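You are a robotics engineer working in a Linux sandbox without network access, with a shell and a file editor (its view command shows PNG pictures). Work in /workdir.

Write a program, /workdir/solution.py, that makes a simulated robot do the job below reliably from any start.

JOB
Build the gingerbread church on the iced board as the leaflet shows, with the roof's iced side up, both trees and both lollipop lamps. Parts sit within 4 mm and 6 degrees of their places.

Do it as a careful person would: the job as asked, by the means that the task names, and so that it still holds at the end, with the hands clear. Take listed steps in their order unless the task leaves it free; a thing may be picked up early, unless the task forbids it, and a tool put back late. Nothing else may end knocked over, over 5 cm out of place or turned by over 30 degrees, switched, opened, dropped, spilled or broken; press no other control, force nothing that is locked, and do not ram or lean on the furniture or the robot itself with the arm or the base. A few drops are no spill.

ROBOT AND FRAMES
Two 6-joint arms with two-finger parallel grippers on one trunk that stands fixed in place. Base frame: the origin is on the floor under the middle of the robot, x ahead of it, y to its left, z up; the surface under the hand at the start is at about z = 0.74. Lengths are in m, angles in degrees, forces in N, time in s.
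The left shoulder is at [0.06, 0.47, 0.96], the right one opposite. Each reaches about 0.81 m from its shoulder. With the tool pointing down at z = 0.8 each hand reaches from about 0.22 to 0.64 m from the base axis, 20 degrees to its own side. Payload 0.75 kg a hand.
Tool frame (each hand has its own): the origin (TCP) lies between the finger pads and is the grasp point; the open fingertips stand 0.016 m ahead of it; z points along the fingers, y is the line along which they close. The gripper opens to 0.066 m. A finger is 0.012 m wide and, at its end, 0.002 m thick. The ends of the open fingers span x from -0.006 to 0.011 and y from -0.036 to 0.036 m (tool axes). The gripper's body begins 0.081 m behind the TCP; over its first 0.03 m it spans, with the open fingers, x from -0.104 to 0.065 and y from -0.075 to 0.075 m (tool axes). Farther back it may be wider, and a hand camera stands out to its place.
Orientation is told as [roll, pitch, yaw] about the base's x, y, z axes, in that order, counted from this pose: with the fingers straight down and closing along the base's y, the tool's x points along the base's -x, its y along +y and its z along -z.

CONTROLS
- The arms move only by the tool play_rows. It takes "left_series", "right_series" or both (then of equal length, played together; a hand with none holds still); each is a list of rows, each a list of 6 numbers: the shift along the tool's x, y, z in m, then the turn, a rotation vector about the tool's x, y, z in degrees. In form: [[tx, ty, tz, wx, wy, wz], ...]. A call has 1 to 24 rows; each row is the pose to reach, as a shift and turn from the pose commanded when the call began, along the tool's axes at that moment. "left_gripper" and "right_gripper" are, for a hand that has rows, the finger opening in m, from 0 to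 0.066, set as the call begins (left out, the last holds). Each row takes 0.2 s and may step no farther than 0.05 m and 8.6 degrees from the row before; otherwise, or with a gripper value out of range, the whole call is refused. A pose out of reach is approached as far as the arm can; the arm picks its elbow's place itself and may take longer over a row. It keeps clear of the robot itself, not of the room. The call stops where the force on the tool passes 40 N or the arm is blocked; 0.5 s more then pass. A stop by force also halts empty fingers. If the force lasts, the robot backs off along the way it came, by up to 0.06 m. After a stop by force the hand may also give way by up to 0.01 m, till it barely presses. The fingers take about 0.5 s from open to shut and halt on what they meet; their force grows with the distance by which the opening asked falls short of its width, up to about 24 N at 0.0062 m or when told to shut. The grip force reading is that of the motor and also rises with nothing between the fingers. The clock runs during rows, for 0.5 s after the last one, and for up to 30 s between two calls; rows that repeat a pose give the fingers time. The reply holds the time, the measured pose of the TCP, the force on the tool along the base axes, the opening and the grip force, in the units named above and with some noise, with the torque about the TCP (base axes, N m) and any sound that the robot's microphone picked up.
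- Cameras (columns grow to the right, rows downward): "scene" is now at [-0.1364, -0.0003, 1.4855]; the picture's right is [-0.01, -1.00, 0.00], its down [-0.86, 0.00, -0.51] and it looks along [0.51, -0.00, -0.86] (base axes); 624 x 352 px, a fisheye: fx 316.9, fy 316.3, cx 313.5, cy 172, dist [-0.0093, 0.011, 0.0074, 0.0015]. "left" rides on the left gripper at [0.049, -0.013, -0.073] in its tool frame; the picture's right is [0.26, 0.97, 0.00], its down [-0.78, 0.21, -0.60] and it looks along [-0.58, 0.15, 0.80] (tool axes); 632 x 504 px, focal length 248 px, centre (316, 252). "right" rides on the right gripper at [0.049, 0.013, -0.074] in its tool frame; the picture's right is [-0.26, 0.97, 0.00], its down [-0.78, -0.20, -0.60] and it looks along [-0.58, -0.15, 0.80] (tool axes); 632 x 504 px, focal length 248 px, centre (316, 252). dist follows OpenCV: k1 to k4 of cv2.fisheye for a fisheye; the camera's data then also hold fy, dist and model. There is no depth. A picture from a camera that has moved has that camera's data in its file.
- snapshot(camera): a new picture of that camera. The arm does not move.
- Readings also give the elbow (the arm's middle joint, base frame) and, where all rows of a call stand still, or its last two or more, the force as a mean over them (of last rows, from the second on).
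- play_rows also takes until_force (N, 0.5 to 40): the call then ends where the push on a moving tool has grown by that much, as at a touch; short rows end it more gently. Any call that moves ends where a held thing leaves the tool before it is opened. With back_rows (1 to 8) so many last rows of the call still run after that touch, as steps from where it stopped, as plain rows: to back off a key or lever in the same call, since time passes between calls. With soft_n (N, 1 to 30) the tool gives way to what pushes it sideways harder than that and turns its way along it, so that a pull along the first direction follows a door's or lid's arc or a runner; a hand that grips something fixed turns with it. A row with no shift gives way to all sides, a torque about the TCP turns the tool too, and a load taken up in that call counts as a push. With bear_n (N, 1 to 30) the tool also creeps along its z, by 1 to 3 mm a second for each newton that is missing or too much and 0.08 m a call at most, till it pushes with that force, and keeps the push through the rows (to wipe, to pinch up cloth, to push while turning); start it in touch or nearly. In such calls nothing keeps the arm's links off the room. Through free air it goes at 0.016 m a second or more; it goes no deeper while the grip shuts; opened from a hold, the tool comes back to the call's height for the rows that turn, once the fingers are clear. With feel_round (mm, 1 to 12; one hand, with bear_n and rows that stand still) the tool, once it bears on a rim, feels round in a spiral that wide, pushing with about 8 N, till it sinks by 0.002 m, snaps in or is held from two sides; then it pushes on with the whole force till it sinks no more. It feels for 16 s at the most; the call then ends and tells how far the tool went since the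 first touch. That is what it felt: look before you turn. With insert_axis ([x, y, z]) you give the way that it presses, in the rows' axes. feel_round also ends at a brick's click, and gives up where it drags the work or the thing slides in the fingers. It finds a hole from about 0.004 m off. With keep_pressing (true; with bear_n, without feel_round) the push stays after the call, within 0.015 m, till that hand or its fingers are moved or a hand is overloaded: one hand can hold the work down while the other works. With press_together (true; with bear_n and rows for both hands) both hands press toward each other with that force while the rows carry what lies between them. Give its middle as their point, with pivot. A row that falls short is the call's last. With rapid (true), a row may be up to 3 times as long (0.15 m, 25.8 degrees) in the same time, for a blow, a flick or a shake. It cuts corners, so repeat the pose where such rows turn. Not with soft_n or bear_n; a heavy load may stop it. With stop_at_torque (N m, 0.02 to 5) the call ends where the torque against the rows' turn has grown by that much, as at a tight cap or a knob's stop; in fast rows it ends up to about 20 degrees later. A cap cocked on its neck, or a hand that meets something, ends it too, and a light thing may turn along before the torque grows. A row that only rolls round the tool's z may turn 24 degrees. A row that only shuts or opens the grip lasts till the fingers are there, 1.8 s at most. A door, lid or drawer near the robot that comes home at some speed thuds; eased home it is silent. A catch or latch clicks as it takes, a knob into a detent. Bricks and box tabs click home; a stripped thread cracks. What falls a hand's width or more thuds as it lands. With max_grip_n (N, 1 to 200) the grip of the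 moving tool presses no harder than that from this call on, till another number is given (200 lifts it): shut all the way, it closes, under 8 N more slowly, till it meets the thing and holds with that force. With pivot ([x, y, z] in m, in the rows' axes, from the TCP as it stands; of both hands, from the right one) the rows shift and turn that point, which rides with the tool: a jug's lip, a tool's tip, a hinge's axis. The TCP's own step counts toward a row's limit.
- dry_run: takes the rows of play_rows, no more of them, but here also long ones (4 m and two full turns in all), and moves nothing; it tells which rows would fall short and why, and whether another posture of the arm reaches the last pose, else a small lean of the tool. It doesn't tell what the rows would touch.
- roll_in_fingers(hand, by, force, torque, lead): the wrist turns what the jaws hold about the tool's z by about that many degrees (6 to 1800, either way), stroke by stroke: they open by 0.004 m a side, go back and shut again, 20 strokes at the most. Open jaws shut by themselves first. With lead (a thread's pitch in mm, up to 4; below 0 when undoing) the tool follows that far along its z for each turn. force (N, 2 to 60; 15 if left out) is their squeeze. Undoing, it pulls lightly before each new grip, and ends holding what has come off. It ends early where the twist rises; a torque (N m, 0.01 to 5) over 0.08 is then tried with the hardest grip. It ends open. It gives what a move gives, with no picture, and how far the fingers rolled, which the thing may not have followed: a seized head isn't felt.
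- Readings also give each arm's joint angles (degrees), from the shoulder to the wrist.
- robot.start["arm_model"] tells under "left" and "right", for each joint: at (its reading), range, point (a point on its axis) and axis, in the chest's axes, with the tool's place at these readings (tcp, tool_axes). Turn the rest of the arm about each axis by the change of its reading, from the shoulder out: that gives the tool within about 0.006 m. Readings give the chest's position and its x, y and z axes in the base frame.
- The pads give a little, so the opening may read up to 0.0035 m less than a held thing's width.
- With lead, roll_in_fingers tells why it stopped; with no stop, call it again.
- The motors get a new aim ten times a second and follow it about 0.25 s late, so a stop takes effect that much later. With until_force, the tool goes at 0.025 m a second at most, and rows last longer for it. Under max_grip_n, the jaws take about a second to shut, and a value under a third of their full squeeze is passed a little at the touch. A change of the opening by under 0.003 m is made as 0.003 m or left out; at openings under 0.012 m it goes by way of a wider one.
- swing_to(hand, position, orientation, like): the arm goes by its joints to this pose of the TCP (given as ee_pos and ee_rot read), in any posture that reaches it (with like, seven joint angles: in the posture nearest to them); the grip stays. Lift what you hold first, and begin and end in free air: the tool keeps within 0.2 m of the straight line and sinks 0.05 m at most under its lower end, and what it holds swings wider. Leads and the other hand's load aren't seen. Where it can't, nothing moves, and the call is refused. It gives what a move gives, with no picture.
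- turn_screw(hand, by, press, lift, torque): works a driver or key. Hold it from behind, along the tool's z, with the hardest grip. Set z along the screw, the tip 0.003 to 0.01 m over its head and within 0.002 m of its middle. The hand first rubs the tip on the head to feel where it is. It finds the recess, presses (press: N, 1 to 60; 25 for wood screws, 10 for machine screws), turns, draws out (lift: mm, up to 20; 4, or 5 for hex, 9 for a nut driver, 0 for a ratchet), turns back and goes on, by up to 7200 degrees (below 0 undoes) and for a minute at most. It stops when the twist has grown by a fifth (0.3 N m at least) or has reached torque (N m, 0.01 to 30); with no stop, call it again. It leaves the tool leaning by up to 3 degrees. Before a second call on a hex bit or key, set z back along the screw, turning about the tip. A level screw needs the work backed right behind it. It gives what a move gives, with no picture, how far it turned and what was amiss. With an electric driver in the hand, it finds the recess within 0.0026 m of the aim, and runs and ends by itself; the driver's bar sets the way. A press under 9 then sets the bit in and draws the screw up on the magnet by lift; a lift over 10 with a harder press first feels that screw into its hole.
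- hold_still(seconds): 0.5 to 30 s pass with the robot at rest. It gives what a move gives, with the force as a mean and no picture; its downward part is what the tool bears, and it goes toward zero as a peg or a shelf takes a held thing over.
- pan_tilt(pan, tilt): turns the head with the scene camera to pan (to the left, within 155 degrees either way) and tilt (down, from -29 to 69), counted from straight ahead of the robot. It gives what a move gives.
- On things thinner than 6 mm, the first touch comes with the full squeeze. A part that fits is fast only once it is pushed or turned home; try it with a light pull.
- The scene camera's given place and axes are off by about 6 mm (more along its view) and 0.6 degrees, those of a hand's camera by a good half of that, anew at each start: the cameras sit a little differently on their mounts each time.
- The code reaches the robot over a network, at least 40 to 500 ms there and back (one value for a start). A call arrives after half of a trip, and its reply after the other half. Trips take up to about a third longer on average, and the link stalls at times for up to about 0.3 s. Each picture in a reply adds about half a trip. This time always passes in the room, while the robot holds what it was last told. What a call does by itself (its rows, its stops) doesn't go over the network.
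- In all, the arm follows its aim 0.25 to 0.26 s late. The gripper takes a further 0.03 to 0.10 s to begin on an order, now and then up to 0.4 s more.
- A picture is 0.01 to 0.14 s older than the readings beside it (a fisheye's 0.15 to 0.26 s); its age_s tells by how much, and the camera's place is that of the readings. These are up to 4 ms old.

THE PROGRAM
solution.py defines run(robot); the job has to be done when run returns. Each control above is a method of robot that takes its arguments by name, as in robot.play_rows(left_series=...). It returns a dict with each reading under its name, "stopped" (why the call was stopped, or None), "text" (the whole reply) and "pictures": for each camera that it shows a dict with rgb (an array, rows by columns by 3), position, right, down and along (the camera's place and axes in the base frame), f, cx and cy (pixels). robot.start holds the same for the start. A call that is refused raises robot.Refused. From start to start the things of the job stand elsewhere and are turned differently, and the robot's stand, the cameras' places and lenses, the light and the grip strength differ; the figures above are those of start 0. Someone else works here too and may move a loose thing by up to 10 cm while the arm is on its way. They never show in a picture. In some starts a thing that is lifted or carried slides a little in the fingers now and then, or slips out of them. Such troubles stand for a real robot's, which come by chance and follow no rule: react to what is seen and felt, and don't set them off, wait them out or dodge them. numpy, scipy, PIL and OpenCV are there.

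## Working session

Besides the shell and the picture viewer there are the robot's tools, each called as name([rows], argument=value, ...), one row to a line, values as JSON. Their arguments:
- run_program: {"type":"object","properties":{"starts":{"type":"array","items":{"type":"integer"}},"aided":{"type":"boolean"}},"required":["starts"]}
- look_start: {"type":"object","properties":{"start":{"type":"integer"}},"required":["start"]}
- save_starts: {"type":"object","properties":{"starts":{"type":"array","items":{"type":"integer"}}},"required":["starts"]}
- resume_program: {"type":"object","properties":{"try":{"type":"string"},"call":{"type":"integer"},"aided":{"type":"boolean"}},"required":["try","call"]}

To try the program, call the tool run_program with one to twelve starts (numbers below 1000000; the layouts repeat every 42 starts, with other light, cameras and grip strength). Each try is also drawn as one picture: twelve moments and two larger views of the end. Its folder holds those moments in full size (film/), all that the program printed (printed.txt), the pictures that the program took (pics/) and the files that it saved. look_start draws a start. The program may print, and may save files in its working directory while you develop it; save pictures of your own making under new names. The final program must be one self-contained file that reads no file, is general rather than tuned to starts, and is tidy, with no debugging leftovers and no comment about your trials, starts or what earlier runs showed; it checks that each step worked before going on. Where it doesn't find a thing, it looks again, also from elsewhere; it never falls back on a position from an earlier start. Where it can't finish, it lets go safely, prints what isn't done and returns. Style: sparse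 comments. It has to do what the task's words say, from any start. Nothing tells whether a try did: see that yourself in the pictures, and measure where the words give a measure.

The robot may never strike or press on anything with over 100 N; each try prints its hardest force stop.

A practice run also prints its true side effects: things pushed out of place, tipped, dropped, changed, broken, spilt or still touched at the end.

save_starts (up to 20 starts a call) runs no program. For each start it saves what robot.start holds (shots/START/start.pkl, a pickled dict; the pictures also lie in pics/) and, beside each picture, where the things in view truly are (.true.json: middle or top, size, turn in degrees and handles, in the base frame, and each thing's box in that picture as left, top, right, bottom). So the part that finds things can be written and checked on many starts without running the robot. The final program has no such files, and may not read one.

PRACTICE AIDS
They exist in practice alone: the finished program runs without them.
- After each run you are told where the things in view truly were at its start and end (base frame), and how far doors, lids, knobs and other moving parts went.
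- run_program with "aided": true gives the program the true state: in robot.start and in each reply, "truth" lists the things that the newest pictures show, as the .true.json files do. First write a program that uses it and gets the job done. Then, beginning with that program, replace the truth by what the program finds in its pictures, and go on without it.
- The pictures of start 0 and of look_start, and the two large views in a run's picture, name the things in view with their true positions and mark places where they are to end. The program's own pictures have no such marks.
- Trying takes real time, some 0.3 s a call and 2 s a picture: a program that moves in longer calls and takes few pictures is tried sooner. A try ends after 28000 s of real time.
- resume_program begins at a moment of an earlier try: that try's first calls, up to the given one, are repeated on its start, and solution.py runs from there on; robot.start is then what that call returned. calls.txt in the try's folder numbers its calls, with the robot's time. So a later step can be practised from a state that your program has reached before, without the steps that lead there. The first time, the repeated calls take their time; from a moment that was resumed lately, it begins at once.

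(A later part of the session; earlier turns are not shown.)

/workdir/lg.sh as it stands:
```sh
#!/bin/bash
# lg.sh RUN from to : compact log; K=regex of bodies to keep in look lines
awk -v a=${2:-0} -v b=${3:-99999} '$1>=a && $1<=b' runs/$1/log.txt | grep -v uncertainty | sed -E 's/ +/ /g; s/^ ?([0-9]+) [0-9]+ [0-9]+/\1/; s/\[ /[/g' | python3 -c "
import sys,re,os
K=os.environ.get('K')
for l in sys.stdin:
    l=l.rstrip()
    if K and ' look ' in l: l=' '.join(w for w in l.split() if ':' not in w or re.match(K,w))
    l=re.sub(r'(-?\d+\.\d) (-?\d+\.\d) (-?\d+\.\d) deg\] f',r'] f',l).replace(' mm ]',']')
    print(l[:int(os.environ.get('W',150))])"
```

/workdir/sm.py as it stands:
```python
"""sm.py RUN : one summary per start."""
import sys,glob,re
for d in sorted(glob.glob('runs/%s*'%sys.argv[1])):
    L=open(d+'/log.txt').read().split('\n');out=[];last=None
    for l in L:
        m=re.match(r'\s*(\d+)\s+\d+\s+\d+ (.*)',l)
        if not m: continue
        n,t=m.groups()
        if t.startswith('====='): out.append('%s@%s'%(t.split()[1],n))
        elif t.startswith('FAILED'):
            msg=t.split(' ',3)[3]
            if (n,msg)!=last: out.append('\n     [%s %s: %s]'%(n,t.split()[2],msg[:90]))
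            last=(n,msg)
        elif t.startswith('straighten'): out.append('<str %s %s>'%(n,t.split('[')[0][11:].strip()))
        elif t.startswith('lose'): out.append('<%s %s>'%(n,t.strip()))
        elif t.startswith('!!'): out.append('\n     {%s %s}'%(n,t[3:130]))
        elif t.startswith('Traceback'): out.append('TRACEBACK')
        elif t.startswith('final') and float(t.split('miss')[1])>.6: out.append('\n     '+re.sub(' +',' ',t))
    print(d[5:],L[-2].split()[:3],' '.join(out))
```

run_program(starts=[84,85,86,90,91,92,96,103,104,111,116,121], aided=true)

```text
start 84: the program ran to its end; ended at 2578 s after 1024 calls; force stops 0; side effects: none; picture: runs/062_start84/film.png
truly, at the start (base frame, m): iced cake board middle [0.511, 0.036, 0.751], turned -91.0 degrees; gingerbread gable middle [0.56, 0.43, 0.804], turned 0.0 degrees; nave wall middle [0.56, 0.296, 0.781], turned 0.0 degrees; roof panel middle [0.39, 0.43, 0.785], turned 0.0 degrees; tower wall middle [0.594, -0.174, 0.81], turned 2.0 degrees; tower wall middle [0.598, -0.308, 0.81], turned 2.0 degrees; cookie tree half middle [0.479, -0.178, 0.779], turned 2.0 degrees; cookie tree half middle [0.483, -0.312, 0.785], turned 2.0 degrees; lollipop middle [0.305, 0.5, 0.746], turned 135.0 degrees; gingerbread gable middle [0.56, 0.364, 0.804], turned 0.0 degrees; nave wall middle [0.56, 0.23, 0.781], turned 0.0 degrees; roof panel middle [0.39, 0.364, 0.785], turned 0.0 degrees; tower wall middle [0.596, -0.24, 0.81], turned 2.0 degrees; tower wall middle [0.601, -0.374, 0.81], turned 2.0 degrees; cookie tree half middle [0.481, -0.244, 0.779], turned 2.0 degrees; cookie tree half middle [0.486, -0.378, 0.785], turned 2.0 degrees
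truly, at the end (base frame, m): iced cake board middle [0.382, 0.048, 0.751], turned -84.0 degrees; gingerbread gable middle [0.423, -0.048, 0.806], turned 6.0 degrees; nave wall middle [0.377, 0.002, 0.783], turned -83.0 degrees; roof panel middle [0.387, 0.006, 0.836], turned -84.0 degrees; tower wall middle [0.405, 0.105, 0.812], turned 7.0 degrees; tower wall middle [0.423, 0.127, 0.812], turned 97.0 degrees; cookie tree half middle [0.316, 0.02, 0.781], turned 97.0 degrees; lollipop middle [0.302, 0.149, 0.784], turned -37.0 degrees; gingerbread gable middle [0.411, 0.061, 0.806], turned -174.0 degrees; nave wall middle [0.456, 0.011, 0.783], turned -84.0 degrees; roof panel middle [0.447, 0.01, 0.836], turned 96.0 degrees; tower wall middle [0.402, 0.144, 0.812], turned -174.0 degrees; tower wall middle [0.384, 0.122, 0.812], turned 96.0 degrees; cookie tree half middle [0.325, -0.057, 0.781], turned 96.0 degrees; cookie tree half middle [0.325, -0.058, 0.787], turned 7.0 degrees; lollipop middle [0.309, 0.092, 0.784], turned -10.0 degrees
calls 1024 real 3059 s cpu 293

start 85: the program ran to its end; ended at 3479 s after 1423 calls; force stops 0; side effects: church spire broken; picture: runs/062_start85/film.png
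truly, at the start (base frame, m): iced cake board middle [0.439, 0.123, 0.751], turned -90.0 degrees; gingerbread gable middle [0.51, 0.53, 0.804], turned 0.0 degrees; nave wall middle [0.51, 0.396, 0.781], turned 0.0 degrees; roof panel middle [0.34, 0.53, 0.785], turned 0.0 degrees; tower wall middle [0.545, -0.066, 0.81], turned 0.0 degrees; tower wall middle [0.545, -0.2, 0.81], turned 0.0 degrees; cookie tree half middle [0.43, -0.066, 0.779], turned 0.0 degrees; cookie tree half middle [0.429, -0.2, 0.785], turned 0.0 degrees; lollipop middle [0.439, 0.579, 0.749], turned 52.0 degrees; gingerbread gable middle [0.51, 0.464, 0.804], turned 0.0 degrees; nave wall middle [0.51, 0.33, 0.781], turned 0.0 degrees; roof panel middle [0.34, 0.464, 0.785], turned 0.0 degrees; tower wall middle [0.545, -0.132, 0.81], turned 0.0 degrees; tower wall middle [0.544, -0.266, 0.81], turned 0.0 degrees; cookie tree half middle [0.43, -0.132, 0.779], turned 0.0 degrees; cookie tree half middle [0.429, -0.266, 0.785], turned 0.0 degrees
truly, at the end (base frame, m): iced cake board middle [0.36, 0.123, 0.751], turned -90.0 degrees; nave wall middle [0.35, 0.078, 0.783], turned -90.0 degrees; roof panel middle [0.36, 0.077, 0.836], turned -90.0 degrees; tower wall middle [0.39, 0.177, 0.812], turned -179.0 degrees; tower wall middle [0.41, 0.198, 0.812], turned -90.0 degrees; cookie tree half middle [0.292, 0.103, 0.781], turned -89.0 degrees; cookie tree half middle [0.292, 0.103, 0.787], turned 2.0 degrees; lollipop middle [0.293, 0.233, 0.784], turned -157.0 degrees; gingerbread gable middle [0.39, 0.133, 0.806], turned 0.0 degrees; roof panel middle [0.419, 0.078, 0.836], turned 90.0 degrees; tower wall middle [0.39, 0.218, 0.812], turned -180.0 degrees; tower wall middle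 [0.371, 0.197, 0.812], turned 91.0 degrees; cookie tree half middle [0.292, 0.024, 0.781], turned 90.0 degrees; cookie tree half middle [0.291, 0.024, 0.787], turned -180.0 degrees; lollipop middle [0.293, 0.177, 0.784], turned -1.0 degrees; peppermint stick middle [0.39, 0.077, 0.868], turned 90.0 degrees
Trying again: things do not look as expected around the held cross
Trying again: the fingers missed the spire
Trying again: the fingers missed the spire
Trying again: the cross was not found
Trying again: the cross was not found
Giving up: the cross could not be put in its place
Not done: spire sits askew.
Not done: cross is not in its place.
calls 1423 real 3799 s cpu 483

start 86: the program ran to its end; ended at 1526 s after 593 calls; force stops 0; side effects: none; picture: runs/062_start86/film.png
truly, at the start (base frame, m): iced cake board middle [0.505, 0.03, 0.751], turned -90.0 degrees; gingerbread gable middle [0.56, 0.43, 0.804], turned 0.0 degrees; nave wall middle [0.56, 0.296, 0.781], turned 0.0 degrees; roof panel middle [0.39, 0.43, 0.785], turned 0.0 degrees; tower wall middle [0.6, -0.166, 0.81], turned 7.0 degrees; tower wall middle [0.616, -0.3, 0.81], turned 7.0 degrees; cookie tree half middle [0.486, -0.18, 0.779], turned 7.0 degrees; cookie tree half middle [0.502, -0.313, 0.785], turned 7.0 degrees; lollipop middle [0.442, 0.216, 0.757], turned 159.0 degrees; gingerbread gable middle [0.56, 0.364, 0.804], turned 0.0 degrees; nave wall middle [0.56, 0.23, 0.781], turned 0.0 degrees; roof panel middle [0.39, 0.364, 0.785], turned 0.0 degrees; tower wall middle [0.608, -0.232, 0.81], turned 7.0 degrees; tower wall middle [0.624, -0.365, 0.81], turned 7.0 degrees; cookie tree half middle [0.494, -0.245, 0.779], turned 7.0 degrees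; cookie tree half middle [0.509, -0.378, 0.785], turned 7.0 degrees
truly, at the end (base frame, m): iced cake board middle [0.409, 0.032, 0.751], turned -89.0 degrees; gingerbread gable middle [0.441, -0.066, 0.806], turned -179.0 degrees; nave wall middle [0.401, -0.013, 0.783], turned -89.0 degrees; roof panel middle [0.39, 0.426, 0.785], turned 0.0 degrees; tower wall middle [0.438, 0.088, 0.812], turned 4.0 degrees; tower wall middle [0.46, 0.109, 0.812], turned 90.0 degrees; cookie tree half middle [0.486, -0.18, 0.779], turned 7.0 degrees; cookie tree half middle [0.502, -0.313, 0.785], turned 7.0 degrees; lollipop middle [0.444, 0.215, 0.757], turned 159.0 degrees; gingerbread gable middle [0.44, 0.043, 0.806], turned 1.0 degrees; nave wall middle [0.48, -0.011, 0.783], turned -90.0 degrees; roof panel middle [0.47, -0.011, 0.836], turned 91.0 degrees; tower wall middle [0.438, 0.127, 0.812], turned -178.0 degrees; tower wall middle [0.419, 0.106, 0.812], turned -89.0 degrees; cookie tree half middle [0.494, -0.245, 0.779], turned 7.0 degrees; cookie tree half middle [0.509, -0.378, 0.785], turned 7.0 degrees
Trying again: the left arm stopped: stopped in row 7 (left hand): the held thing left the tool; the commanded pose is now the measured one
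Trying again: things do not look as expected around the held roof panel
Trying again: things do not look as expected around the held roof panel
Trying again: things do not look as expected around the held roof panel
Trying again: things do not look as expected around the held roof panel
Trying again: things do not look as expected around the held roof panel
Trying again: things do not look as expected around the held roof panel
Giving up: the roof panel could not be put in its place
Not done: roof panel is not in its place.
Not done: cap is not in its place.
Not done: candy cane is not in its place.
Not done: spire is not in its place.
Not done: cross is not in its place.
Not done: lower tree half is not in its place.
Not done: lower tree half is not in its place.
Not done: upper tree half is not in its place.
Not done: upper tree half is not in its place.
Not done: lollipop is not in its place.
Not done: lollipop is not in its place.
calls 593 real 1742 s cpu 253

start 90: the program ran to its end; ended at 4112 s after 1674 calls; force stops 0; side effects: none; picture: runs/062_start90/film.png
truly, at the start (base frame, m): iced cake board middle [0.502, 0.041, 0.751], turned -89.0 degrees; gingerbread gable middle [0.56, 0.43, 0.804], turned 0.0 degrees; nave wall middle [0.56, 0.296, 0.781], turned 0.0 degrees; roof panel middle [0.39, 0.43, 0.785], turned 0.0 degrees; tower wall middle [0.571, -0.163, 0.81], turned 1.0 degrees; tower wall middle [0.574, -0.297, 0.81], turned 1.0 degrees; cookie tree half middle [0.456, -0.165, 0.779], turned 1.0 degrees; cookie tree half middle [0.459, -0.299, 0.785], turned 1.0 degrees; lollipop middle [0.316, 0.172, 0.746], turned 38.0 degrees; gingerbread gable middle [0.56, 0.364, 0.804], turned 0.0 degrees; nave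 wall middle [0.56, 0.23, 0.781], turned 0.0 degrees; roof panel middle [0.39, 0.364, 0.785], turned 0.0 degrees; tower wall middle [0.572, -0.229, 0.81], turned 1.0 degrees; tower wall middle [0.575, -0.363, 0.81], turned 1.0 degrees; cookie tree half middle [0.457, -0.231, 0.779], turned 1.0 degrees; cookie tree half middle [0.46, -0.365, 0.785], turned 1.0 degrees
truly, at the end (base frame, m): iced cake board middle [0.402, 0.043, 0.751], turned -89.0 degrees; gingerbread gable middle [0.434, -0.057, 0.806], turned 1.0 degrees; nave wall middle [0.393, -0.002, 0.783], turned 91.0 degrees; roof panel middle [0.401, -0.026, 0.832], turned -83.0 degrees; tower wall middle [0.431, 0.097, 0.812], turned -180.0 degrees; tower wall middle [0.452, 0.119, 0.812], turned 90.0 degrees; cookie tree half middle [0.456, -0.165, 0.779], turned 1.0 degrees; cookie tree half middle [0.459, -0.299, 0.785], turned 1.0 degrees; lollipop middle [0.447, 0.496, 0.749], turned -101.0 degrees; gingerbread gable middle [0.431, 0.055, 0.806], turned -179.0 degrees; nave wall middle [0.473, -0.001, 0.783], turned -89.0 degrees; roof panel middle [0.462, -0.003, 0.836], turned 91.0 degrees; tower wall middle [0.43, 0.138, 0.812], turned -180.0 degrees; tower wall middle [0.41, 0.118, 0.812], turned 90.0 degrees; cookie tree half middle [0.457, -0.231, 0.779], turned 1.0 degrees; cookie tree half middle [0.46, -0.365, 0.785], turned 1.0 degrees
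Trying again: the nave wall does not go in
Trying again: the nave wall does not go in
Trying again: the nave wall does not go in
Trying again: the nave wall does not go in
Trying again: the roof panel was not found
Trying again: the roof panel was not found
Trying again: the roof panel was not found
Giving up: the roof panel could not be put in its place
Not done: roof panel is not in its place.
Not done: candy cane is not in its place.
Not done: spire is not in its place.
Not done: cross is not in its place.
Not done: lower tree half is not in its place.
Not done: lower tree half is not in its place.
Not done: upper tree half is not in its place.
Not done: upper tree half is not in its place.
Not done: lollipop is not in its place.
Not done: lollipop is not in its place.
calls 1674 real 4478 s cpu 499

start 91: the program ran to its end; ended at 2600 s after 1003 calls; force stops 0; side effects: none; picture: runs/062_start91/film.png
truly, at the start (base frame, m): iced cake board middle [0.405, 0.13, 0.751], turned -90.0 degrees; gingerbread gable middle [0.46, 0.53, 0.804], turned 0.0 degrees; nave wall middle [0.46, 0.396, 0.781], turned 0.0 degrees; roof panel middle [0.29, 0.53, 0.785], turned 0.0 degrees; tower wall middle [0.492, -0.068, 0.81], turned 4.0 degrees; tower wall middle [0.502, -0.202, 0.81], turned 4.0 degrees; cookie tree half middle [0.377, -0.076, 0.779], turned 4.0 degrees; cookie tree half middle [0.387, -0.21, 0.785], turned 4.0 degrees; lollipop middle [0.282, 0.341, 0.757], turned 164.0 degrees; gingerbread gable middle [0.46, 0.464, 0.804], turned 0.0 degrees; nave wall middle [0.46, 0.33, 0.781], turned 0.0 degrees; roof panel middle [0.29, 0.464, 0.785], turned 0.0 degrees; tower wall middle [0.497, -0.134, 0.81], turned 4.0 degrees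; tower wall middle [0.507, -0.267, 0.81], turned 4.0 degrees; cookie tree half middle [0.382, -0.142, 0.779], turned 4.0 degrees; cookie tree half middle [0.392, -0.276, 0.785], turned 4.0 degrees
truly, at the end (base frame, m): iced cake board middle [0.353, 0.132, 0.751], turned -90.0 degrees; nave wall middle [0.343, 0.087, 0.783], turned -90.0 degrees; roof panel middle [0.353, 0.086, 0.836], turned -90.0 degrees; tower wall middle [0.384, 0.185, 0.812], turned 180.0 degrees; tower wall middle [0.404, 0.204, 0.812], turned 91.0 degrees; cookie tree half middle [0.285, 0.112, 0.781], turned 90.0 degrees; cookie tree half middle [0.285, 0.112, 0.787], turned 179.0 degrees; lollipop middle [0.285, 0.184, 0.784], turned 155.0 degrees; gingerbread gable middle [0.383, 0.141, 0.806], turned 0.0 degrees; roof panel middle [0.412, 0.085, 0.836], turned 90.0 degrees; tower wall middle [0.384, 0.225, 0.812], turned 180.0 degrees; tower wall middle [0.364, 0.205, 0.812], turned 90.0 degrees; cookie tree half middle [0.285, 0.034, 0.781], turned -90.0 degrees; cookie tree half middle [0.284, 0.034, 0.787], turned 180.0 degrees; lollipop middle [0.286, 0.241, 0.784], turned -46.0 degrees; peppermint stick middle [0.383, 0.086, 0.868], turned 90.0 degrees
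calls 1003 real 2935 s cpu 288

start 92: the program ran to its end; ended at 948 s after 326 calls; force stops 0; side effects: none; picture: runs/062_start92/film.png
truly, at the start (base frame, m): iced cake board middle [0.497, 0.036, 0.751], turned -92.0 degrees; gingerbread gable middle [0.56, 0.43, 0.804], turned 0.0 degrees; nave wall middle [0.56, 0.296, 0.781], turned 0.0 degrees; roof panel middle [0.39, 0.43, 0.785], turned 0.0 degrees; tower wall middle [0.59, -0.169, 0.81], turned -2.0 degrees; tower wall middle [0.586, -0.303, 0.81], turned -2.0 degrees; cookie tree half middle [0.475, -0.166, 0.779], turned -2.0 degrees; cookie tree half middle [0.471, -0.3, 0.785], turned -2.0 degrees; lollipop middle [0.345, 0.264, 0.757], turned 82.0 degrees; gingerbread gable middle [0.56, 0.364, 0.804], turned 0.0 degrees; nave wall middle [0.56, 0.23, 0.781], turned 0.0 degrees; roof panel middle [0.39, 0.364, 0.785], turned 0.0 degrees; tower wall middle [0.588, -0.235, 0.81], turned -2.0 degrees; tower wall middle [0.584, -0.369, 0.81], turned -2.0 degrees; cookie tree half middle [0.473, -0.232, 0.779], turned -2.0 degrees; cookie tree half middle [0.469, -0.365, 0.785], turned -2.0 degrees
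truly, at the end (base frame, m): iced cake board middle [0.39, 0.039, 0.751], turned -91.0 degrees; gingerbread gable middle [0.517, -0.469, 0.743], turned 167.0 degrees; nave wall middle [0.56, 0.296, 0.781], turned 0.0 degrees; roof panel middle [0.39, 0.43, 0.785], turned 0.0 degrees; tower wall middle [0.59, -0.169, 0.81], turned -2.0 degrees; tower wall middle [0.586, -0.303, 0.81], turned -2.0 degrees; cookie tree half middle [0.475, -0.166, 0.779], turned -2.0 degrees; cookie tree half middle [0.471, -0.3, 0.785], turned -2.0 degrees; lollipop middle [0.345, 0.264, 0.757], turned 82.0 degrees; gingerbread gable middle [0.42, 0.049, 0.806], turned 179.0 degrees; nave wall middle [0.351, 0.49, 0.747], turned 178.0 degrees; roof panel middle [0.39, 0.364, 0.785], turned 0.0 degrees; tower wall middle [0.588, -0.235, 0.81], turned -2.0 degrees; tower wall middle [0.584, -0.369, 0.81], turned -2.0 degrees; cookie tree half middle [0.473, -0.232, 0.779], turned -2.0 degrees; cookie tree half middle [0.469, -0.365, 0.785], turned -2.0 degrees
Trying again: things do not look as expected around the held nave wall
Trying again: no free way for the left arm
Trying again: no free way for the left arm
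Trying again: no free way for the left arm
Trying again: no free way for the left arm
Trying again: no free way for the left arm
Trying again: no free way for the left arm
Trying again: no free way for the left arm
Giving up: the gable could not be put in its place
Not done: gable is not in its place.
Not done: nave wall is not in its place.
Not done: nave wall is not in its place.
Not done: lower tower wall is not in its place.
Not done: lower tower wall is not in its place.
Not done: upper tower wall is not in its place.
Not done: upper tower wall is not in its place.
Not done: roof panel is not in its place.
Not done: roof panel is not in its place.
Not done: cap is not in its place.
Not done: candy cane is not in its place.
Not done: spire is not in its place.
Not done: cross is not in its place.
Not done: lower tree half is not in its place.
Not done: lower tree half is not in its place.
Not done: upper tree half is not in its place.
Not done: upper tree half is not in its place.
Not done: lollipop is not in its place.
Not done: lollipop is not in its place.
calls 326 real 1173 s cpu 116

start 96: the program ran to its end; ended at 3264 s after 1230 calls; force stops 0; side effects: none; picture: runs/062_start96/film.png
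truly, at the start (base frame, m): iced cake board middle [0.405, 0.13, 0.751], turned -90.0 degrees; gingerbread gable middle [0.46, 0.53, 0.804], turned 0.0 degrees; nave wall middle [0.46, 0.396, 0.781], turned 0.0 degrees; roof panel middle [0.29, 0.53, 0.785], turned 0.0 degrees; tower wall middle [0.467, -0.072, 0.81], turned 0.0 degrees; tower wall middle [0.467, -0.206, 0.81], turned 0.0 degrees; cookie tree half middle [0.352, -0.072, 0.779], turned 0.0 degrees; cookie tree half middle [0.352, -0.206, 0.785], turned 0.0 degrees; lollipop middle [0.297, 0.302, 0.75], turned -1.0 degrees; gingerbread gable middle [0.46, 0.464, 0.804], turned 0.0 degrees; nave wall middle [0.46, 0.33, 0.781], turned 0.0 degrees; roof panel middle [0.29, 0.464, 0.785], turned 0.0 degrees; tower wall middle [0.467, -0.138, 0.81], turned 0.0 degrees; tower wall middle [0.467, -0.272, 0.81], turned 0.0 degrees; cookie tree half middle [0.352, -0.138, 0.779], turned 0.0 degrees; cookie tree half middle [0.352, -0.272, 0.785], turned 0.0 degrees
truly, at the end (base frame, m): iced cake board middle [0.356, 0.129, 0.751], turned -90.0 degrees; nave wall middle [0.346, 0.084, 0.783], turned -90.0 degrees; roof panel middle [0.357, 0.084, 0.836], turned -90.0 degrees; tower wall middle [0.387, 0.184, 0.812], turned -1.0 degrees; tower wall middle [0.408, 0.203, 0.812], turned 90.0 degrees; cookie tree half middle [0.289, 0.11, 0.781], turned 90.0 degrees; cookie tree half middle [0.289, 0.11, 0.787], turned 0.0 degrees; lollipop middle [0.288, 0.182, 0.784], turned 89.0 degrees; gingerbread gable middle [0.387, 0.139, 0.806], turned 0.0 degrees; roof panel middle [0.416, 0.085, 0.836], turned 90.0 degrees; tower wall middle [0.387, 0.224, 0.812], turned 179.0 degrees; tower wall middle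 [0.369, 0.204, 0.812], turned -90.0 degrees; cookie tree half middle [0.289, 0.032, 0.781], turned -90.0 degrees; cookie tree half middle [0.288, 0.032, 0.787], turned 180.0 degrees; lollipop middle [0.324, 0.159, 0.756], turned -39.0 degrees; peppermint stick middle [0.386, 0.085, 0.868], turned 90.0 degrees
Trying again: no way to carry the lollipop
Trying again: no way to carry the lollipop
Trying again: no way to carry the lollipop
Trying again: no way to carry the lollipop
Trying again: no way to carry the lollipop
Trying again: no way to carry the lollipop
Trying again: no way to carry the lollipop
Trying again: no way to carry the lollipop
Trying again: no way to carry the lollipop
Giving up: the lollipop could not be put in its place
Not done: lollipop is not in its place.
calls 1230 real 3601 s cpu 431

start 103: the program ran to its end; ended at 2598 s after 1049 calls; force stops 0; side effects: none; picture: runs/062_start103/film.png
truly, at the start (base frame, m): iced cake board middle [0.421, 0.118, 0.751], turned -177.0 degrees; gingerbread gable middle [0.46, 0.53, 0.804], turned 0.0 degrees; nave wall middle [0.46, 0.396, 0.781], turned 0.0 degrees; roof panel middle [0.29, 0.53, 0.785], turned 0.0 degrees; tower wall middle [0.511, -0.063, 0.81], turned 0.0 degrees; tower wall middle [0.511, -0.197, 0.81], turned 0.0 degrees; cookie tree half middle [0.396, -0.062, 0.779], turned 0.0 degrees; cookie tree half middle [0.396, -0.196, 0.785], turned 0.0 degrees; lollipop middle [0.275, 0.368, 0.757], turned 87.0 degrees; gingerbread gable middle [0.46, 0.464, 0.804], turned 0.0 degrees; nave wall middle [0.46, 0.33, 0.781], turned 0.0 degrees; roof panel middle [0.29, 0.464, 0.785], turned 0.0 degrees; tower wall middle [0.511, -0.129, 0.81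], turned 0.0 degrees; tower wall middle [0.511, -0.263, 0.81], turned 0.0 degrees; cookie tree half middle [0.396, -0.128, 0.779], turned 0.0 degrees; cookie tree half middle [0.396, -0.262, 0.785], turned 0.0 degrees
truly, at the end (base frame, m): iced cake board middle [0.357, 0.118, 0.751], turned -176.0 degrees; gingerbread gable middle [0.26, 0.082, 0.806], turned -86.0 degrees; nave wall middle [0.312, 0.125, 0.783], turned -176.0 degrees; roof panel middle [0.313, 0.116, 0.836], turned -176.0 degrees; tower wall middle [0.414, 0.091, 0.812], turned 94.0 degrees; tower wall middle [0.436, 0.071, 0.812], turned -176.0 degrees; cookie tree half middle [0.334, 0.184, 0.781], turned 4.0 degrees; cookie tree half middle [0.334, 0.184, 0.787], turned 93.0 degrees; lollipop middle [0.461, 0.192, 0.784], turned -11.0 degrees; gingerbread gable middle [0.37, 0.09, 0.806], turned -86.0 degrees; roof panel middle [0.315, 0.056, 0.836], turned 4.0 degrees; tower wall middle [0.454, 0.094, 0.812], turned 94.0 degrees; tower wall middle [0.433, 0.112, 0.812], turned -176.0 degrees; cookie tree half middle [0.255, 0.179, 0.781], turned 4.0 degrees; cookie tree half middle [0.255, 0.18, 0.787], turned -87.0 degrees; lollipop middle [0.405, 0.189, 0.784], turned -172.0 degrees
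calls 1049 real 3133 s cpu 317

start 104: the program ran to its end; ended at 3627 s after 1291 calls; force stops 0; side effects: none; picture: runs/062_start104/film.png
truly, at the start (base frame, m): iced cake board middle [0.453, 0.106, 0.751], turned -4.0 degrees; gingerbread gable middle [0.51, 0.53, 0.804], turned 0.0 degrees; nave wall middle [0.51, 0.396, 0.781], turned 0.0 degrees; roof panel middle [0.34, 0.53, 0.785], turned 0.0 degrees; tower wall middle [0.545, -0.07, 0.81], turned 0.0 degrees; tower wall middle [0.545, -0.204, 0.81], turned 0.0 degrees; cookie tree half middle [0.43, -0.07, 0.779], turned 0.0 degrees; cookie tree half middle [0.43, -0.204, 0.785], turned 0.0 degrees; lollipop middle [0.286, 0.363, 0.757], turned 75.0 degrees; gingerbread gable middle [0.51, 0.464, 0.804], turned 0.0 degrees; nave wall middle [0.51, 0.33, 0.781], turned 0.0 degrees; roof panel middle [0.34, 0.464, 0.785], turned 0.0 degrees; tower wall middle [0.545, -0.136, 0.81], turned 0.0 degrees; tower wall middle [0.545, -0.27, 0.81], turned 0.0 degrees; cookie tree half middle [0.43, -0.136, 0.779], turned 0.0 degrees; cookie tree half middle [0.43, -0.27, 0.785], turned 0.0 degrees
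truly, at the end (base frame, m): iced cake board middle [0.394, 0.107, 0.751], turned -5.0 degrees; gingerbread gable middle [0.496, 0.128, 0.806], turned 85.0 degrees; nave wall middle [0.438, 0.093, 0.783], turned -6.0 degrees; roof panel middle [0.44, 0.103, 0.836], turned -5.0 degrees; tower wall middle [0.342, 0.142, 0.812], turned 84.0 degrees; tower wall middle [0.324, 0.163, 0.812], turned -7.0 degrees; cookie tree half middle [0.406, 0.038, 0.781], turned -5.0 degrees; cookie tree half middle [0.406, 0.037, 0.787], turned 85.0 degrees; gingerbread gable middle [0.387, 0.138, 0.806], turned 85.0 degrees; nave wall middle [0.445, 0.173, 0.783], turned -5.0 degrees; roof panel middle [0.444, 0.162, 0.836], turned 175.0 degrees; tower wall middle [0.302, 0.146, 0.812], turned 84.0 degrees; tower wall middle [0.32, 0.123, 0.812], turned 174.0 degrees; cookie tree half middle [0.485, 0.028, 0.787], turned 85.0 degrees; lollipop middle [0.277, 0.05, 0.784], turned -19.0 degrees; peppermint stick middle [0.443, 0.133, 0.868], turned 175.0 degrees
Trying again: the left arm stopped: out of reach
calls 1291 real 4134 s cpu 435

start 111: the program ran to its end; ended at 3155 s after 1267 calls; force stops 0; side effects: none; picture: runs/062_start111/film.png
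truly, at the start (base frame, m): iced cake board middle [0.46, 0.077, 0.751], turned 173.0 degrees; gingerbread gable middle [0.56, 0.48, 0.804], turned 0.0 degrees; nave wall middle [0.56, 0.346, 0.781], turned 0.0 degrees; roof panel middle [0.39, 0.48, 0.785], turned 0.0 degrees; tower wall middle [0.596, -0.126, 0.81], turned 0.0 degrees; tower wall middle [0.595, -0.26, 0.81], turned 0.0 degrees; cookie tree half middle [0.481, -0.125, 0.779], turned 0.0 degrees; cookie tree half middle [0.48, -0.259, 0.785], turned 0.0 degrees; lollipop middle [0.368, 0.272, 0.757], turned 115.0 degrees; gingerbread gable middle [0.56, 0.414, 0.804], turned 0.0 degrees; nave wall middle [0.56, 0.28, 0.781], turned 0.0 degrees; roof panel middle [0.39, 0.414, 0.785], turned 0.0 degrees; tower wall middle [0.595, -0.192, 0.81], turned 0.0 degrees; tower wall middle [0.595, -0.326, 0.81], turned 0.0 degrees; cookie tree half middle [0.48, -0.191, 0.779], turned 0.0 degrees; cookie tree half middle [0.48, -0.325, 0.785], turned 0.0 degrees
truly, at the end (base frame, m): iced cake board middle [0.461, 0.077, 0.751], turned 173.0 degrees; gingerbread gable middle [0.358, 0.06, 0.806], turned -97.0 degrees; nave wall middle [0.418, 0.093, 0.783], turned 173.0 degrees; roof panel middle [0.416, 0.083, 0.836], turned 173.0 degrees; tower wall middle [0.512, 0.042, 0.812], turned 84.0 degrees; cookie tree half middle [0.449, 0.146, 0.781], turned 173.0 degrees; cookie tree half middle [0.448, 0.146, 0.787], turned 82.0 degrees; lollipop middle [0.52, 0.139, 0.784], turned 36.0 degrees; gingerbread gable middle [0.467, 0.047, 0.806], turned -97.0 degrees; roof panel middle [0.411, 0.023, 0.836], turned -7.0 degrees; tower wall middle [0.551, 0.037, 0.812], turned 83.0 degrees; tower wall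 middle [0.534, 0.058, 0.812], turned 173.0 degrees; cookie tree half middle [0.371, 0.156, 0.781], turned 173.0 degrees; cookie tree half middle [0.371, 0.155, 0.787], turned 83.0 degrees; peppermint stick middle [0.412, 0.053, 0.868], turned 173.0 degrees; tower cap middle [0.533, 0.04, 0.878], turned 173.0 degrees
Trying again: the left arm stopped: stopped in row 2 (left hand): the held thing left the tool; the commanded pose is now the measured one
Trying again: the left arm stopped: stopped in row 10 (right hand): the held thing left the tool; the commanded pose is now the measured one
calls 1267 real 3479 s cpu 361

start 116: the program ran to its end; ended at 2462 s after 1041 calls; force stops 0; side effects: none; picture: runs/062_start116/film.png
truly, at the start (base frame, m): iced cake board middle [0.36, 0.102, 0.751], turned -175.0 degrees; gingerbread gable middle [0.46, 0.53, 0.804], turned 0.0 degrees; nave wall middle [0.46, 0.396, 0.781], turned 0.0 degrees; roof panel middle [0.29, 0.53, 0.785], turned 0.0 degrees; tower wall middle [0.495, -0.07, 0.81], turned 0.0 degrees; tower wall middle [0.495, -0.204, 0.81], turned 0.0 degrees; cookie tree half middle [0.38, -0.07, 0.779], turned 0.0 degrees; cookie tree half middle [0.38, -0.204, 0.785], turned 0.0 degrees; lollipop middle [0.25, 0.298, 0.757], turned 124.0 degrees; gingerbread gable middle [0.46, 0.464, 0.804], turned 0.0 degrees; nave wall middle [0.46, 0.33, 0.781], turned 0.0 degrees; roof panel middle [0.29, 0.464, 0.785], turned 0.0 degrees; tower wall middle [0.495, -0.136, 0.81], turned 0.0 degrees; tower wall middle [0.495, -0.27, 0.81], turned 0.0 degrees; cookie tree half middle [0.38, -0.136, 0.779], turned 0.0 degrees; cookie tree half middle [0.38, -0.27, 0.785], turned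 0.0 degrees
truly, at the end (base frame, m): iced cake board middle [0.36, 0.102, 0.751], turned -175.0 degrees; gingerbread gable middle [0.263, 0.063, 0.806], turned -85.0 degrees; nave wall middle [0.315, 0.107, 0.783], turned -175.0 degrees; roof panel middle [0.316, 0.098, 0.836], turned -175.0 degrees; tower wall middle [0.417, 0.077, 0.812], turned 96.0 degrees; tower wall middle [0.439, 0.059, 0.812], turned -175.0 degrees; cookie tree half middle [0.335, 0.168, 0.781], turned 5.0 degrees; cookie tree half middle [0.335, 0.168, 0.787], turned 94.0 degrees; lollipop middle [0.406, 0.174, 0.784], turned -41.0 degrees; gingerbread gable middle [0.373, 0.074, 0.806], turned -85.0 degrees; roof panel middle [0.322, 0.039, 0.836], turned 5.0 degrees; tower wall middle [0.458, 0.081, 0.812], turned 96.0 degrees; tower wall middle [0.435, 0.098, 0.812], turned -174.0 degrees; cookie tree half middle [0.256, 0.16, 0.781], turned 5.0 degrees; cookie tree half middle [0.256, 0.159, 0.787], turned -85.0 degrees; lollipop middle [0.464, 0.18, 0.784], turned 24.0 degrees
calls 1041 real 2838 s cpu 291

start 121: the program ran to its end; ended at 2684 s after 1039 calls; force stops 0; side effects: none; picture: runs/062_start121/film.png
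truly, at the start (base frame, m): iced cake board middle [0.495, 0.026, 0.751], turned -178.0 degrees; gingerbread gable middle [0.56, 0.43, 0.804], turned 0.0 degrees; nave wall middle [0.56, 0.296, 0.781], turned 0.0 degrees; roof panel middle [0.39, 0.43, 0.785], turned 0.0 degrees; tower wall middle [0.595, -0.17, 0.81], turned 0.0 degrees; tower wall middle [0.595, -0.304, 0.81], turned 0.0 degrees; cookie tree half middle [0.48, -0.17, 0.779], turned 0.0 degrees; cookie tree half middle [0.48, -0.304, 0.785], turned 0.0 degrees; lollipop middle [0.446, 0.22, 0.757], turned 152.0 degrees; gingerbread gable middle [0.56, 0.364, 0.804], turned 0.0 degrees; nave wall middle [0.56, 0.23, 0.781], turned 0.0 degrees; roof panel middle [0.39, 0.364, 0.785], turned 0.0 degrees; tower wall middle [0.595, -0.236, 0.81], turned 0.0 degrees; tower wall middle [0.595, -0.37, 0.81], turned 0.0 degrees; cookie tree half middle [0.48, -0.236, 0.779], turned 0.0 degrees; cookie tree half middle [0.48, -0.37, 0.785], turned 0.0 degrees
truly, at the end (base frame, m): iced cake board middle [0.444, 0.023, 0.751], turned -170.0 degrees; gingerbread gable middle [0.351, -0.025, 0.806], turned -80.0 degrees; roof panel middle [0.401, 0.014, 0.836], turned -170.0 degrees; tower wall middle [0.504, 0.002, 0.812], turned 101.0 degrees; tower wall middle [0.527, -0.013, 0.812], turned 12.0 degrees; cookie tree half middle [0.412, 0.086, 0.781], turned 10.0 degrees; cookie tree half middle [0.411, 0.087, 0.787], turned 101.0 degrees; lollipop middle [0.482, 0.099, 0.784], turned 28.0 degrees; gingerbread gable middle [0.459, -0.006, 0.806], turned -80.0 degrees; nave wall middle [0.412, -0.054, 0.783], turned -170.0 degrees; roof panel middle [0.411, -0.044, 0.836], turned 10.0 degrees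; tower wall middle [0.543, 0.01, 0.812], turned 101.0 degrees; tower wall middle [0.519, 0.024, 0.812], turned -169.0 degrees; cookie tree half middle [0.334, 0.073, 0.787], turned -79.0 degrees; lollipop middle [0.54, 0.11, 0.784], turned 6.0 degrees; peppermint stick middle [0.403, -0.015, 0.868], turned -170.0 degrees
calls 1039 real 3171 s cpu 254
```

```bash
cd /workdir
python3 sm.py 062 2>&1 | cut -c1-240 | grep -v "^ *final"| head -70
```

```text
062_start103 ['1049', '2597', '3133'] 0@51 1@84 2@120 3@167 4@212 5@249 6@283 7@343 8@398 9@429 10@465 11@495 12@525 13@570 14@621 15@656 16@741 17@807 18@859 <872 lose lollipop> <str 965 lollipop> <str 992 lollipop> 19@993
062_start104 ['1291', '3625', '4134'] 0@57 1@95 2@133 3@177 4@228 5@264 6@303 7@358 8@412 9@446 10@475 11@514 12@542 13@576 14@624 15@664 16@719 17@762 18@814 <828 lose lollipop> <851 lose lollipop> <str 932 lollipop> <str 967 lollipop> <st
     {1198 play_rows None None ["left hand out of reach, approached as far as the arm can: row 8 (row 8: the arm would meet the robot's bo} 
     [1199 peck: the left arm stopped: out of reach] 
     [1200 seat: the left arm stopped: out of reach] 19@1203 <1206 lose lollipop>
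062_start111 ['1267', '3154', '3479'] 0@56 1@88 2@121 3@163 4@210 5@246 6@278 7@330 8@403 9@434 10@470 11@507 12@540 13@574 
     {593 play_rows stopped in row 2 (left hand): the held thing left the tool; the commanded pose is now the measured one None ['stopped} 
     [594 grip: the left arm stopped: stopped in row 2 (left hand): the held thing left the tool; the comm] 
     {595 play_rows stopped in row 10 (right hand): the held thing left the tool; the commanded pose is now the measured one None ['stopp} <596 lose cross> 13@599 14@698 15@754 16@808 17@865 18@926 <939 lose lollipop> <str 1027 lollipop> <s
062_start116 ['1041', '2462', '2838'] 0@34 1@70 2@107 3@153 4@198 5@231 6@268 7@324 8@412 9@446 10@480 11@514 12@542 13@580 14@629 15@664 16@748 17@813 18@856 <str 925 lollipop> 19@928 <941 lose lollipop> <str 1028 lollipop> 
062_start121 ['1039', '2683', '3171'] 0@48 1@80 2@116 3@183 4@229 5@264 6@326 7@395 8@478 9@506 10@554 11@589 12@619 13@662 14@699 15@736 16@772 17@833 18@908 19@954 <str 1030 lollipop> 
062_start84 ['1024', '2577', '3059'] 0@71 1@104 2@137 3@188 4@233 5@268 6@321 7@378 8@434 9@467 10@498 11@530 12@582 13@617 14@661 15@699 16@748 <str 822 candy cane> 17@825 18@868 19@911 <str 977 lollipop> <str 1009 lollipop>
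062_start85 ['1423', '3479', '3799'] 0@47 1@81 2@116 3@162 4@208 5@258 6@311 7@367 8@425 9@456 10@487 11@521 12@548 13@588 14@644 15@681 16@722 17@779 18@827 <841 lose lollipop> <868 lose lollipop> 19@918 <str 997 lollipop> 
     [1032 measure_held: things do not look as expected around the held cross] 
     [1033 seat: things do not look as expected around the held cross] 13@1042 <str 1118 spire> 
     [1140 close_on: the fingers missed the spire] 
     [1160 close_on: the fingers missed the spire] <str 1197 lollipop> <str 1227 lollipop> 13@1229 <1268 lose cross> 13@1268 
     [1345 search: the cross was not found] 13@1347 
     [1419 search: the cross was not found] 
062_start86 ['593', '1526', '1742'] 0@48 1@82 2@135 3@180 4@234 5@266 6@316 7@375 8@438 9@470 
     {477 play_rows stopped in row 7 (left hand): the held thing left the tool; the commanded pose is now the measured one None ['stopped} 
     [478 line: the left arm stopped: stopped in row 7 (left hand): the held thing left the tool; the comm] 9@479 
     [490 measure_held: things do not look as expected around the held roof panel] 9@494 
     [508 measure_held: things do not look as expected around the held roof panel] 9@512 
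     [522 measure_held: things do not look as expected around the held roof panel] 9@526 
     [536 measure_held: things do not look as expected around the held roof panel] 9@540 
     [565 measure_held: things do not look as expected around the held roof panel] 
     [566 seat: things do not look as expected around the held roof panel] 9@570 
     [580 measure_held: things do not look as expected around the held roof panel] <583 lose roof panel>
062_start90 ['1674', '4111', '4478'] <48 lose lollipop> 0@73 1@105 2@141 3@242 
     [393 seat: the nave wall does not go in] 3@397 
     [545 seat: the nave wall does not go in] 3@549 
     [689 seat: the nave wall does not go in] 3@693 
     [809 seat: the nave wall does not go in] 3@813 <815 lose nave wall> 4@899 5@987 6@1045 7@1114 8@1179 <str 1247 roof panel> 9@1250 <str 1354 roof panel> 10@1356 <1417 lose roof panel> 9@1417 
     [1505 search: the roof panel was not found] 9@1507 
     [1588 search: the roof panel was not found] 9@1589 
     [1670 search: the roof panel was not found]
062_start91 ['1003', '2598', '2935'] <41 lose lollipop> 0@54 1@87 2@120 3@167 4@213 5@270 6@320 7@381 8@441 9@482 10@522 11@555 12@583 13@619 14@672 15@710 16@749 17@839 18@882 <896 lose lollipop> 19@946
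062_start92 ['326', '946', '1173'] 0@47 1@81 2@114 
     [202 measure_held: things do not look as expected around the held nave wall] 
     [203 seat: things do not look as expected around the held nave wall] <215 lose gable> 1@215 
     [222 close_on: no free way for the left arm] 1@222 
     [236 close_on: no free way for the left arm] 1@239 
     [242 close_on: no free way for the left arm] 1@244 
     [247 close_on: no free way for the left arm] 1@249 <251 lose gable> 
     [273 close_on: no free way for the left arm] 1@276 
     [286 close_on: no free way for the left arm] 1@289 
     [306 close_on: no free way for the left arm] <309 lose nave wall> <318 lose gable>
062_start96 ['1230', '3262', '3601'] <48 lose lollipop> 0@76 1@111 2@147 3@210 4@255 5@290 6@344 7@401 8@461 9@492 10@521 11@551 12@577 13@616 <674 lose cross> 13@674 14@723 15@761 16@798 17@841 18@893 <908 lose lollipop> <935 lose lollipop
     [1144 carry: no way to carry the lollipop] 18@1146 
     [1150 carry: no way to carry the lollipop] 18@1151 19@1190 
     [1194 carry: no way to carry the lollipop] 19@1195 
     [1199 carry: no way to carry the lollipop] 19@1201 
     [1205 carry: no way to carry the lollipop] 19@1206 
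     [1210 carry: no way to carry the lollipop] 19@1211 
     [1216 carry: no way to carry the lollipop] 19@1217 
     [1221 carry: no way to carry the lollipop] 19@1222 
     [1226 carry: no way to carry the lollipop] 
```

```bash
cd /workdir && K='line|sink|look|FAILED|!!|take|plan|placed|measure_held|peck|confirm|lose' W=175 ./lg.sh 062_start92 114 222 | grep -v uncert | cut -c1-175 | awk 'NR<=62 || NR>105'
```

```text
114 checkpoint 114
114 ===== 2 nave wall
114 plan l [2. 0. 53.] dir [0.26 -0. -0.97] release [0.0 0.0 0.0 mm 0.0 -0.0 -0.0 deg] cost 2.6
117 look l
118 grip l 22 -> 21.8 0.1 N
119 line l off [-0.8 0.5 -0.1] f [-7.1 4.1 1.7]
120 line l off [0.3 0.3 0.1] f [-7.4 3.7 2.1]
121 grip l 0 -> 4.5 19.4 N
121 take nave wall [1.4 -0.0 -0.6 mm -0.0 0.0 -0.0 deg] (13.6s)
122 line l off [-0.4 -0.5 -0.9] f [0.3 -0.3 -4. ]
122 plan l [3. 0. 54.] dir [0.26 -0. -0.97] release [0.0 0.0 0.0 mm -0.0 0.0 -0.0 deg] cost 2.1
126 look l
128 look r
128 measure_held nave wall in hand [3.1 -0.1 53.5 mm 178.3 -0.1 23.5 deg] true-est [-0.9 2.3 0.2] tilt 0 yaw -90.0 (10.9s)
129 line l off [-0.2 2.0 -0.8] f [11.2 -11.7 -0.8] part [-1.7 0.2 77.9 mm -0.1 0.2 0.1 deg]
130 look r
131 line l off [-0.5 1.0 -0.3] f [7.9 -7.8 -0.5] part [-0.6 -0.1 78.4 mm -0.0 -0.0 0.2 deg]
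132 sink part [0.3 0.2 79.0 mm 0.1 -0.2 -0.1 deg] step 6.2 f [2.6 -2.9 -1.1]
132 peck nave wall 76 CAUGHT (10.9s)
133 line l off [-0.0 0.4 -2.7] f [-9.6 10.5 -1.2] part [-0.4 0.1 83.3 mm -0.0 0.1 -0.3 deg]
134 look l
137 look r
137 measure_held nave wall in hand [2.9 -0.1 53.9 mm 178.3 0.1 23.5 deg] true-est [-1.3 2. 0.7] tilt 0 yaw -91.0 (13.9s)
138 line l off [-1.2 1.0 -1.1] f [11.1 -12. -0.7] part [-0.6 -0.7 77.7 mm -0.0 0.1 -0.0 deg]
139 look r
140 line l off [0.8 1.0 9.4] f [0.4 -1.1 0.4] part [-0.3 1.6 88.1 mm 0.3 -0.3 -0.1 deg]
141 line l off [-0.9 -0.1 3.0] f [9. -9.4 0.1] part [0.5 -0.4 81.7 mm 0.1 -0.1 -0.1 deg]
142 sink part [0.3 -1.0 73.8 mm 0.0 0.0 -0.1 deg] step 7.9 f [4. -3.6 -0.9]
143 sink part [1.0 -0.2 72.5 mm 0.2 -0.2 -0.0 deg] step 1.5 f [5. -6. -0.1]
144 sink part [0.8 -0.6 70.5 mm 0.1 -0.1 -0.1 deg] step 1.5 f [8.7 -9.2 0.4]
145 sink part [1.1 -0.4 69.7 mm 0.2 -0.2 -0.0 deg] step 1.5 f [8.9 -9.1 0.5]
146 sink part [0.1 -1.0 66.9 mm 0.1 0.0 -0.1 deg] step 1.5 f [9.9 -10.9 -0.3]
147 sink part [1.0 -1.0 66.1 mm 0.1 -0.1 -0.1 deg] step 1.5 f [8.8 -10. 1.1]
148 sink part [0.6 -1.0 65.2 mm 0.1 -0.1 -0.1 deg] step 1.5 f [4.5 -4.1 -0.4]
149 sink part [1.3 -0.5 65.6 mm 0.3 -0.2 -0.1 deg] step 1.5 f [5. -3.8 0.8]
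149 peck nave wall 76 CAUGHT (22.9s)
150 line l off [-1.3 1.6 -6.7] f [-3. 3.4 -0.8] part [-0.8 -2.1 79.4 mm -0.1 0.3 -0.5 deg]
151 look l
153 look r
153 measure_held nave wall in hand [2.8 -0.1 53.7 mm 178.4 0.0 23.2 deg] true-est [-1.1 1.7 0.1] tilt 1 yaw -91.0 (9.2s)
154 line l off [-0.8 1.6 -2.1] f [11.2 -12.7 -0.7] part [-0.9 -0.6 76.7 mm -0.1 0.1 -0.1 deg]
155 look r
156 line l off [-0.5 1.0 -1.9] f [10.8 -10.6 -1.2] part [-0.5 -0.5 76.8 mm -0.3 0.3 -0.1 deg]
157 line l off [-0.6 1.3 -0.9] f [5.2 -5.3 -0.8] part [-0.7 -0.4 77.8 mm -0.1 0.2 0.1 deg]
158 line l off [0.1 0.1 0.8] f [9.9 -10.2 -0.1] part [0.6 0.3 79.5 mm -0.1 0.1 0.1 deg]
159 sink part [-0.3 -0.3 70.8 mm -0.2 0.2 0.1 deg] step 6.8 f [9.6 -9.8 -0.9]
160 sink part [0.2 0.3 70.3 mm -0.1 0.1 0.1 deg] step 1.5 f [9.6 -10.2 -0.2]
161 sink part [-0.4 -0.3 67.2 mm -0.2 0.2 0.0 deg] step 1.5 f [0.7 -0.6 -2.2]
162 sink part [-0.8 -0.6 64.2 mm -0.2 0.2 0.0 deg] step 1.5 f [11.6 -12.7 -0.6]
163 sink part [-0.9 -0.6 63.6 mm -0.2 0.2 0.0 deg] step 1.5 f [11.1 -12. -0.6]
163 peck nave wall 76 through (22.7s)
164 line l off [-0.3 1.3 -3.1] f [3.8 -4.5 1.5] part [-0.9 -0.4 40.8 mm -0.3 0.4 0.0 deg]
165 look r
166 line l off [0.2 3.9 -4.0] f [-8.2 7.5 -0.3] part [-3.6 -0.1 39.9 mm -0.4 0.4 0.1 deg]
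167 line l off [-1.4 -0.3 -1.3] f [4.5 -3. 2. ] part [1.0 -1.0 42.6 mm 0.1 0.1 -0.2 deg]
168 line l off [0.8 1.6 -0.5] f [-2.1 1.5 2.1] part [-1.2 0.8 43.4 mm -0.2 0.3 -0.1 deg]
169 line l off [-0.5 2.4 -6.8] f [-4.8 6.4 -0.1] part [-2.4 -0.7 37.0 mm -0.4 0.7 0.1 deg]
170 sink part [-2.3 -0.4 32.5 mm -0.2 0.6 0.2 deg] step 3.0 f [8.3 -7.7 1.4]
171 sink part [-1.4 -0.5 32.4 mm -0.2 0.5 0.2 deg] step 1.5 f [3.9 -3. 1.7]
172 sink part [-1.3 -0.5 32.3 mm -0.2 0.5 0.2 deg] step 1.5 f [0.8 -1.1 2.5]
173 sink part [-0.8 -0.2 31.9 mm -0.0 0.3 0.1 deg] step 1.5 f [1.1 -0.5 2.4]
174 sink part [-0.2 -0.2 32.0 mm 0.0 0.2 0.2 deg] step 1.5 f [3.6 -4.3 4. ]
```

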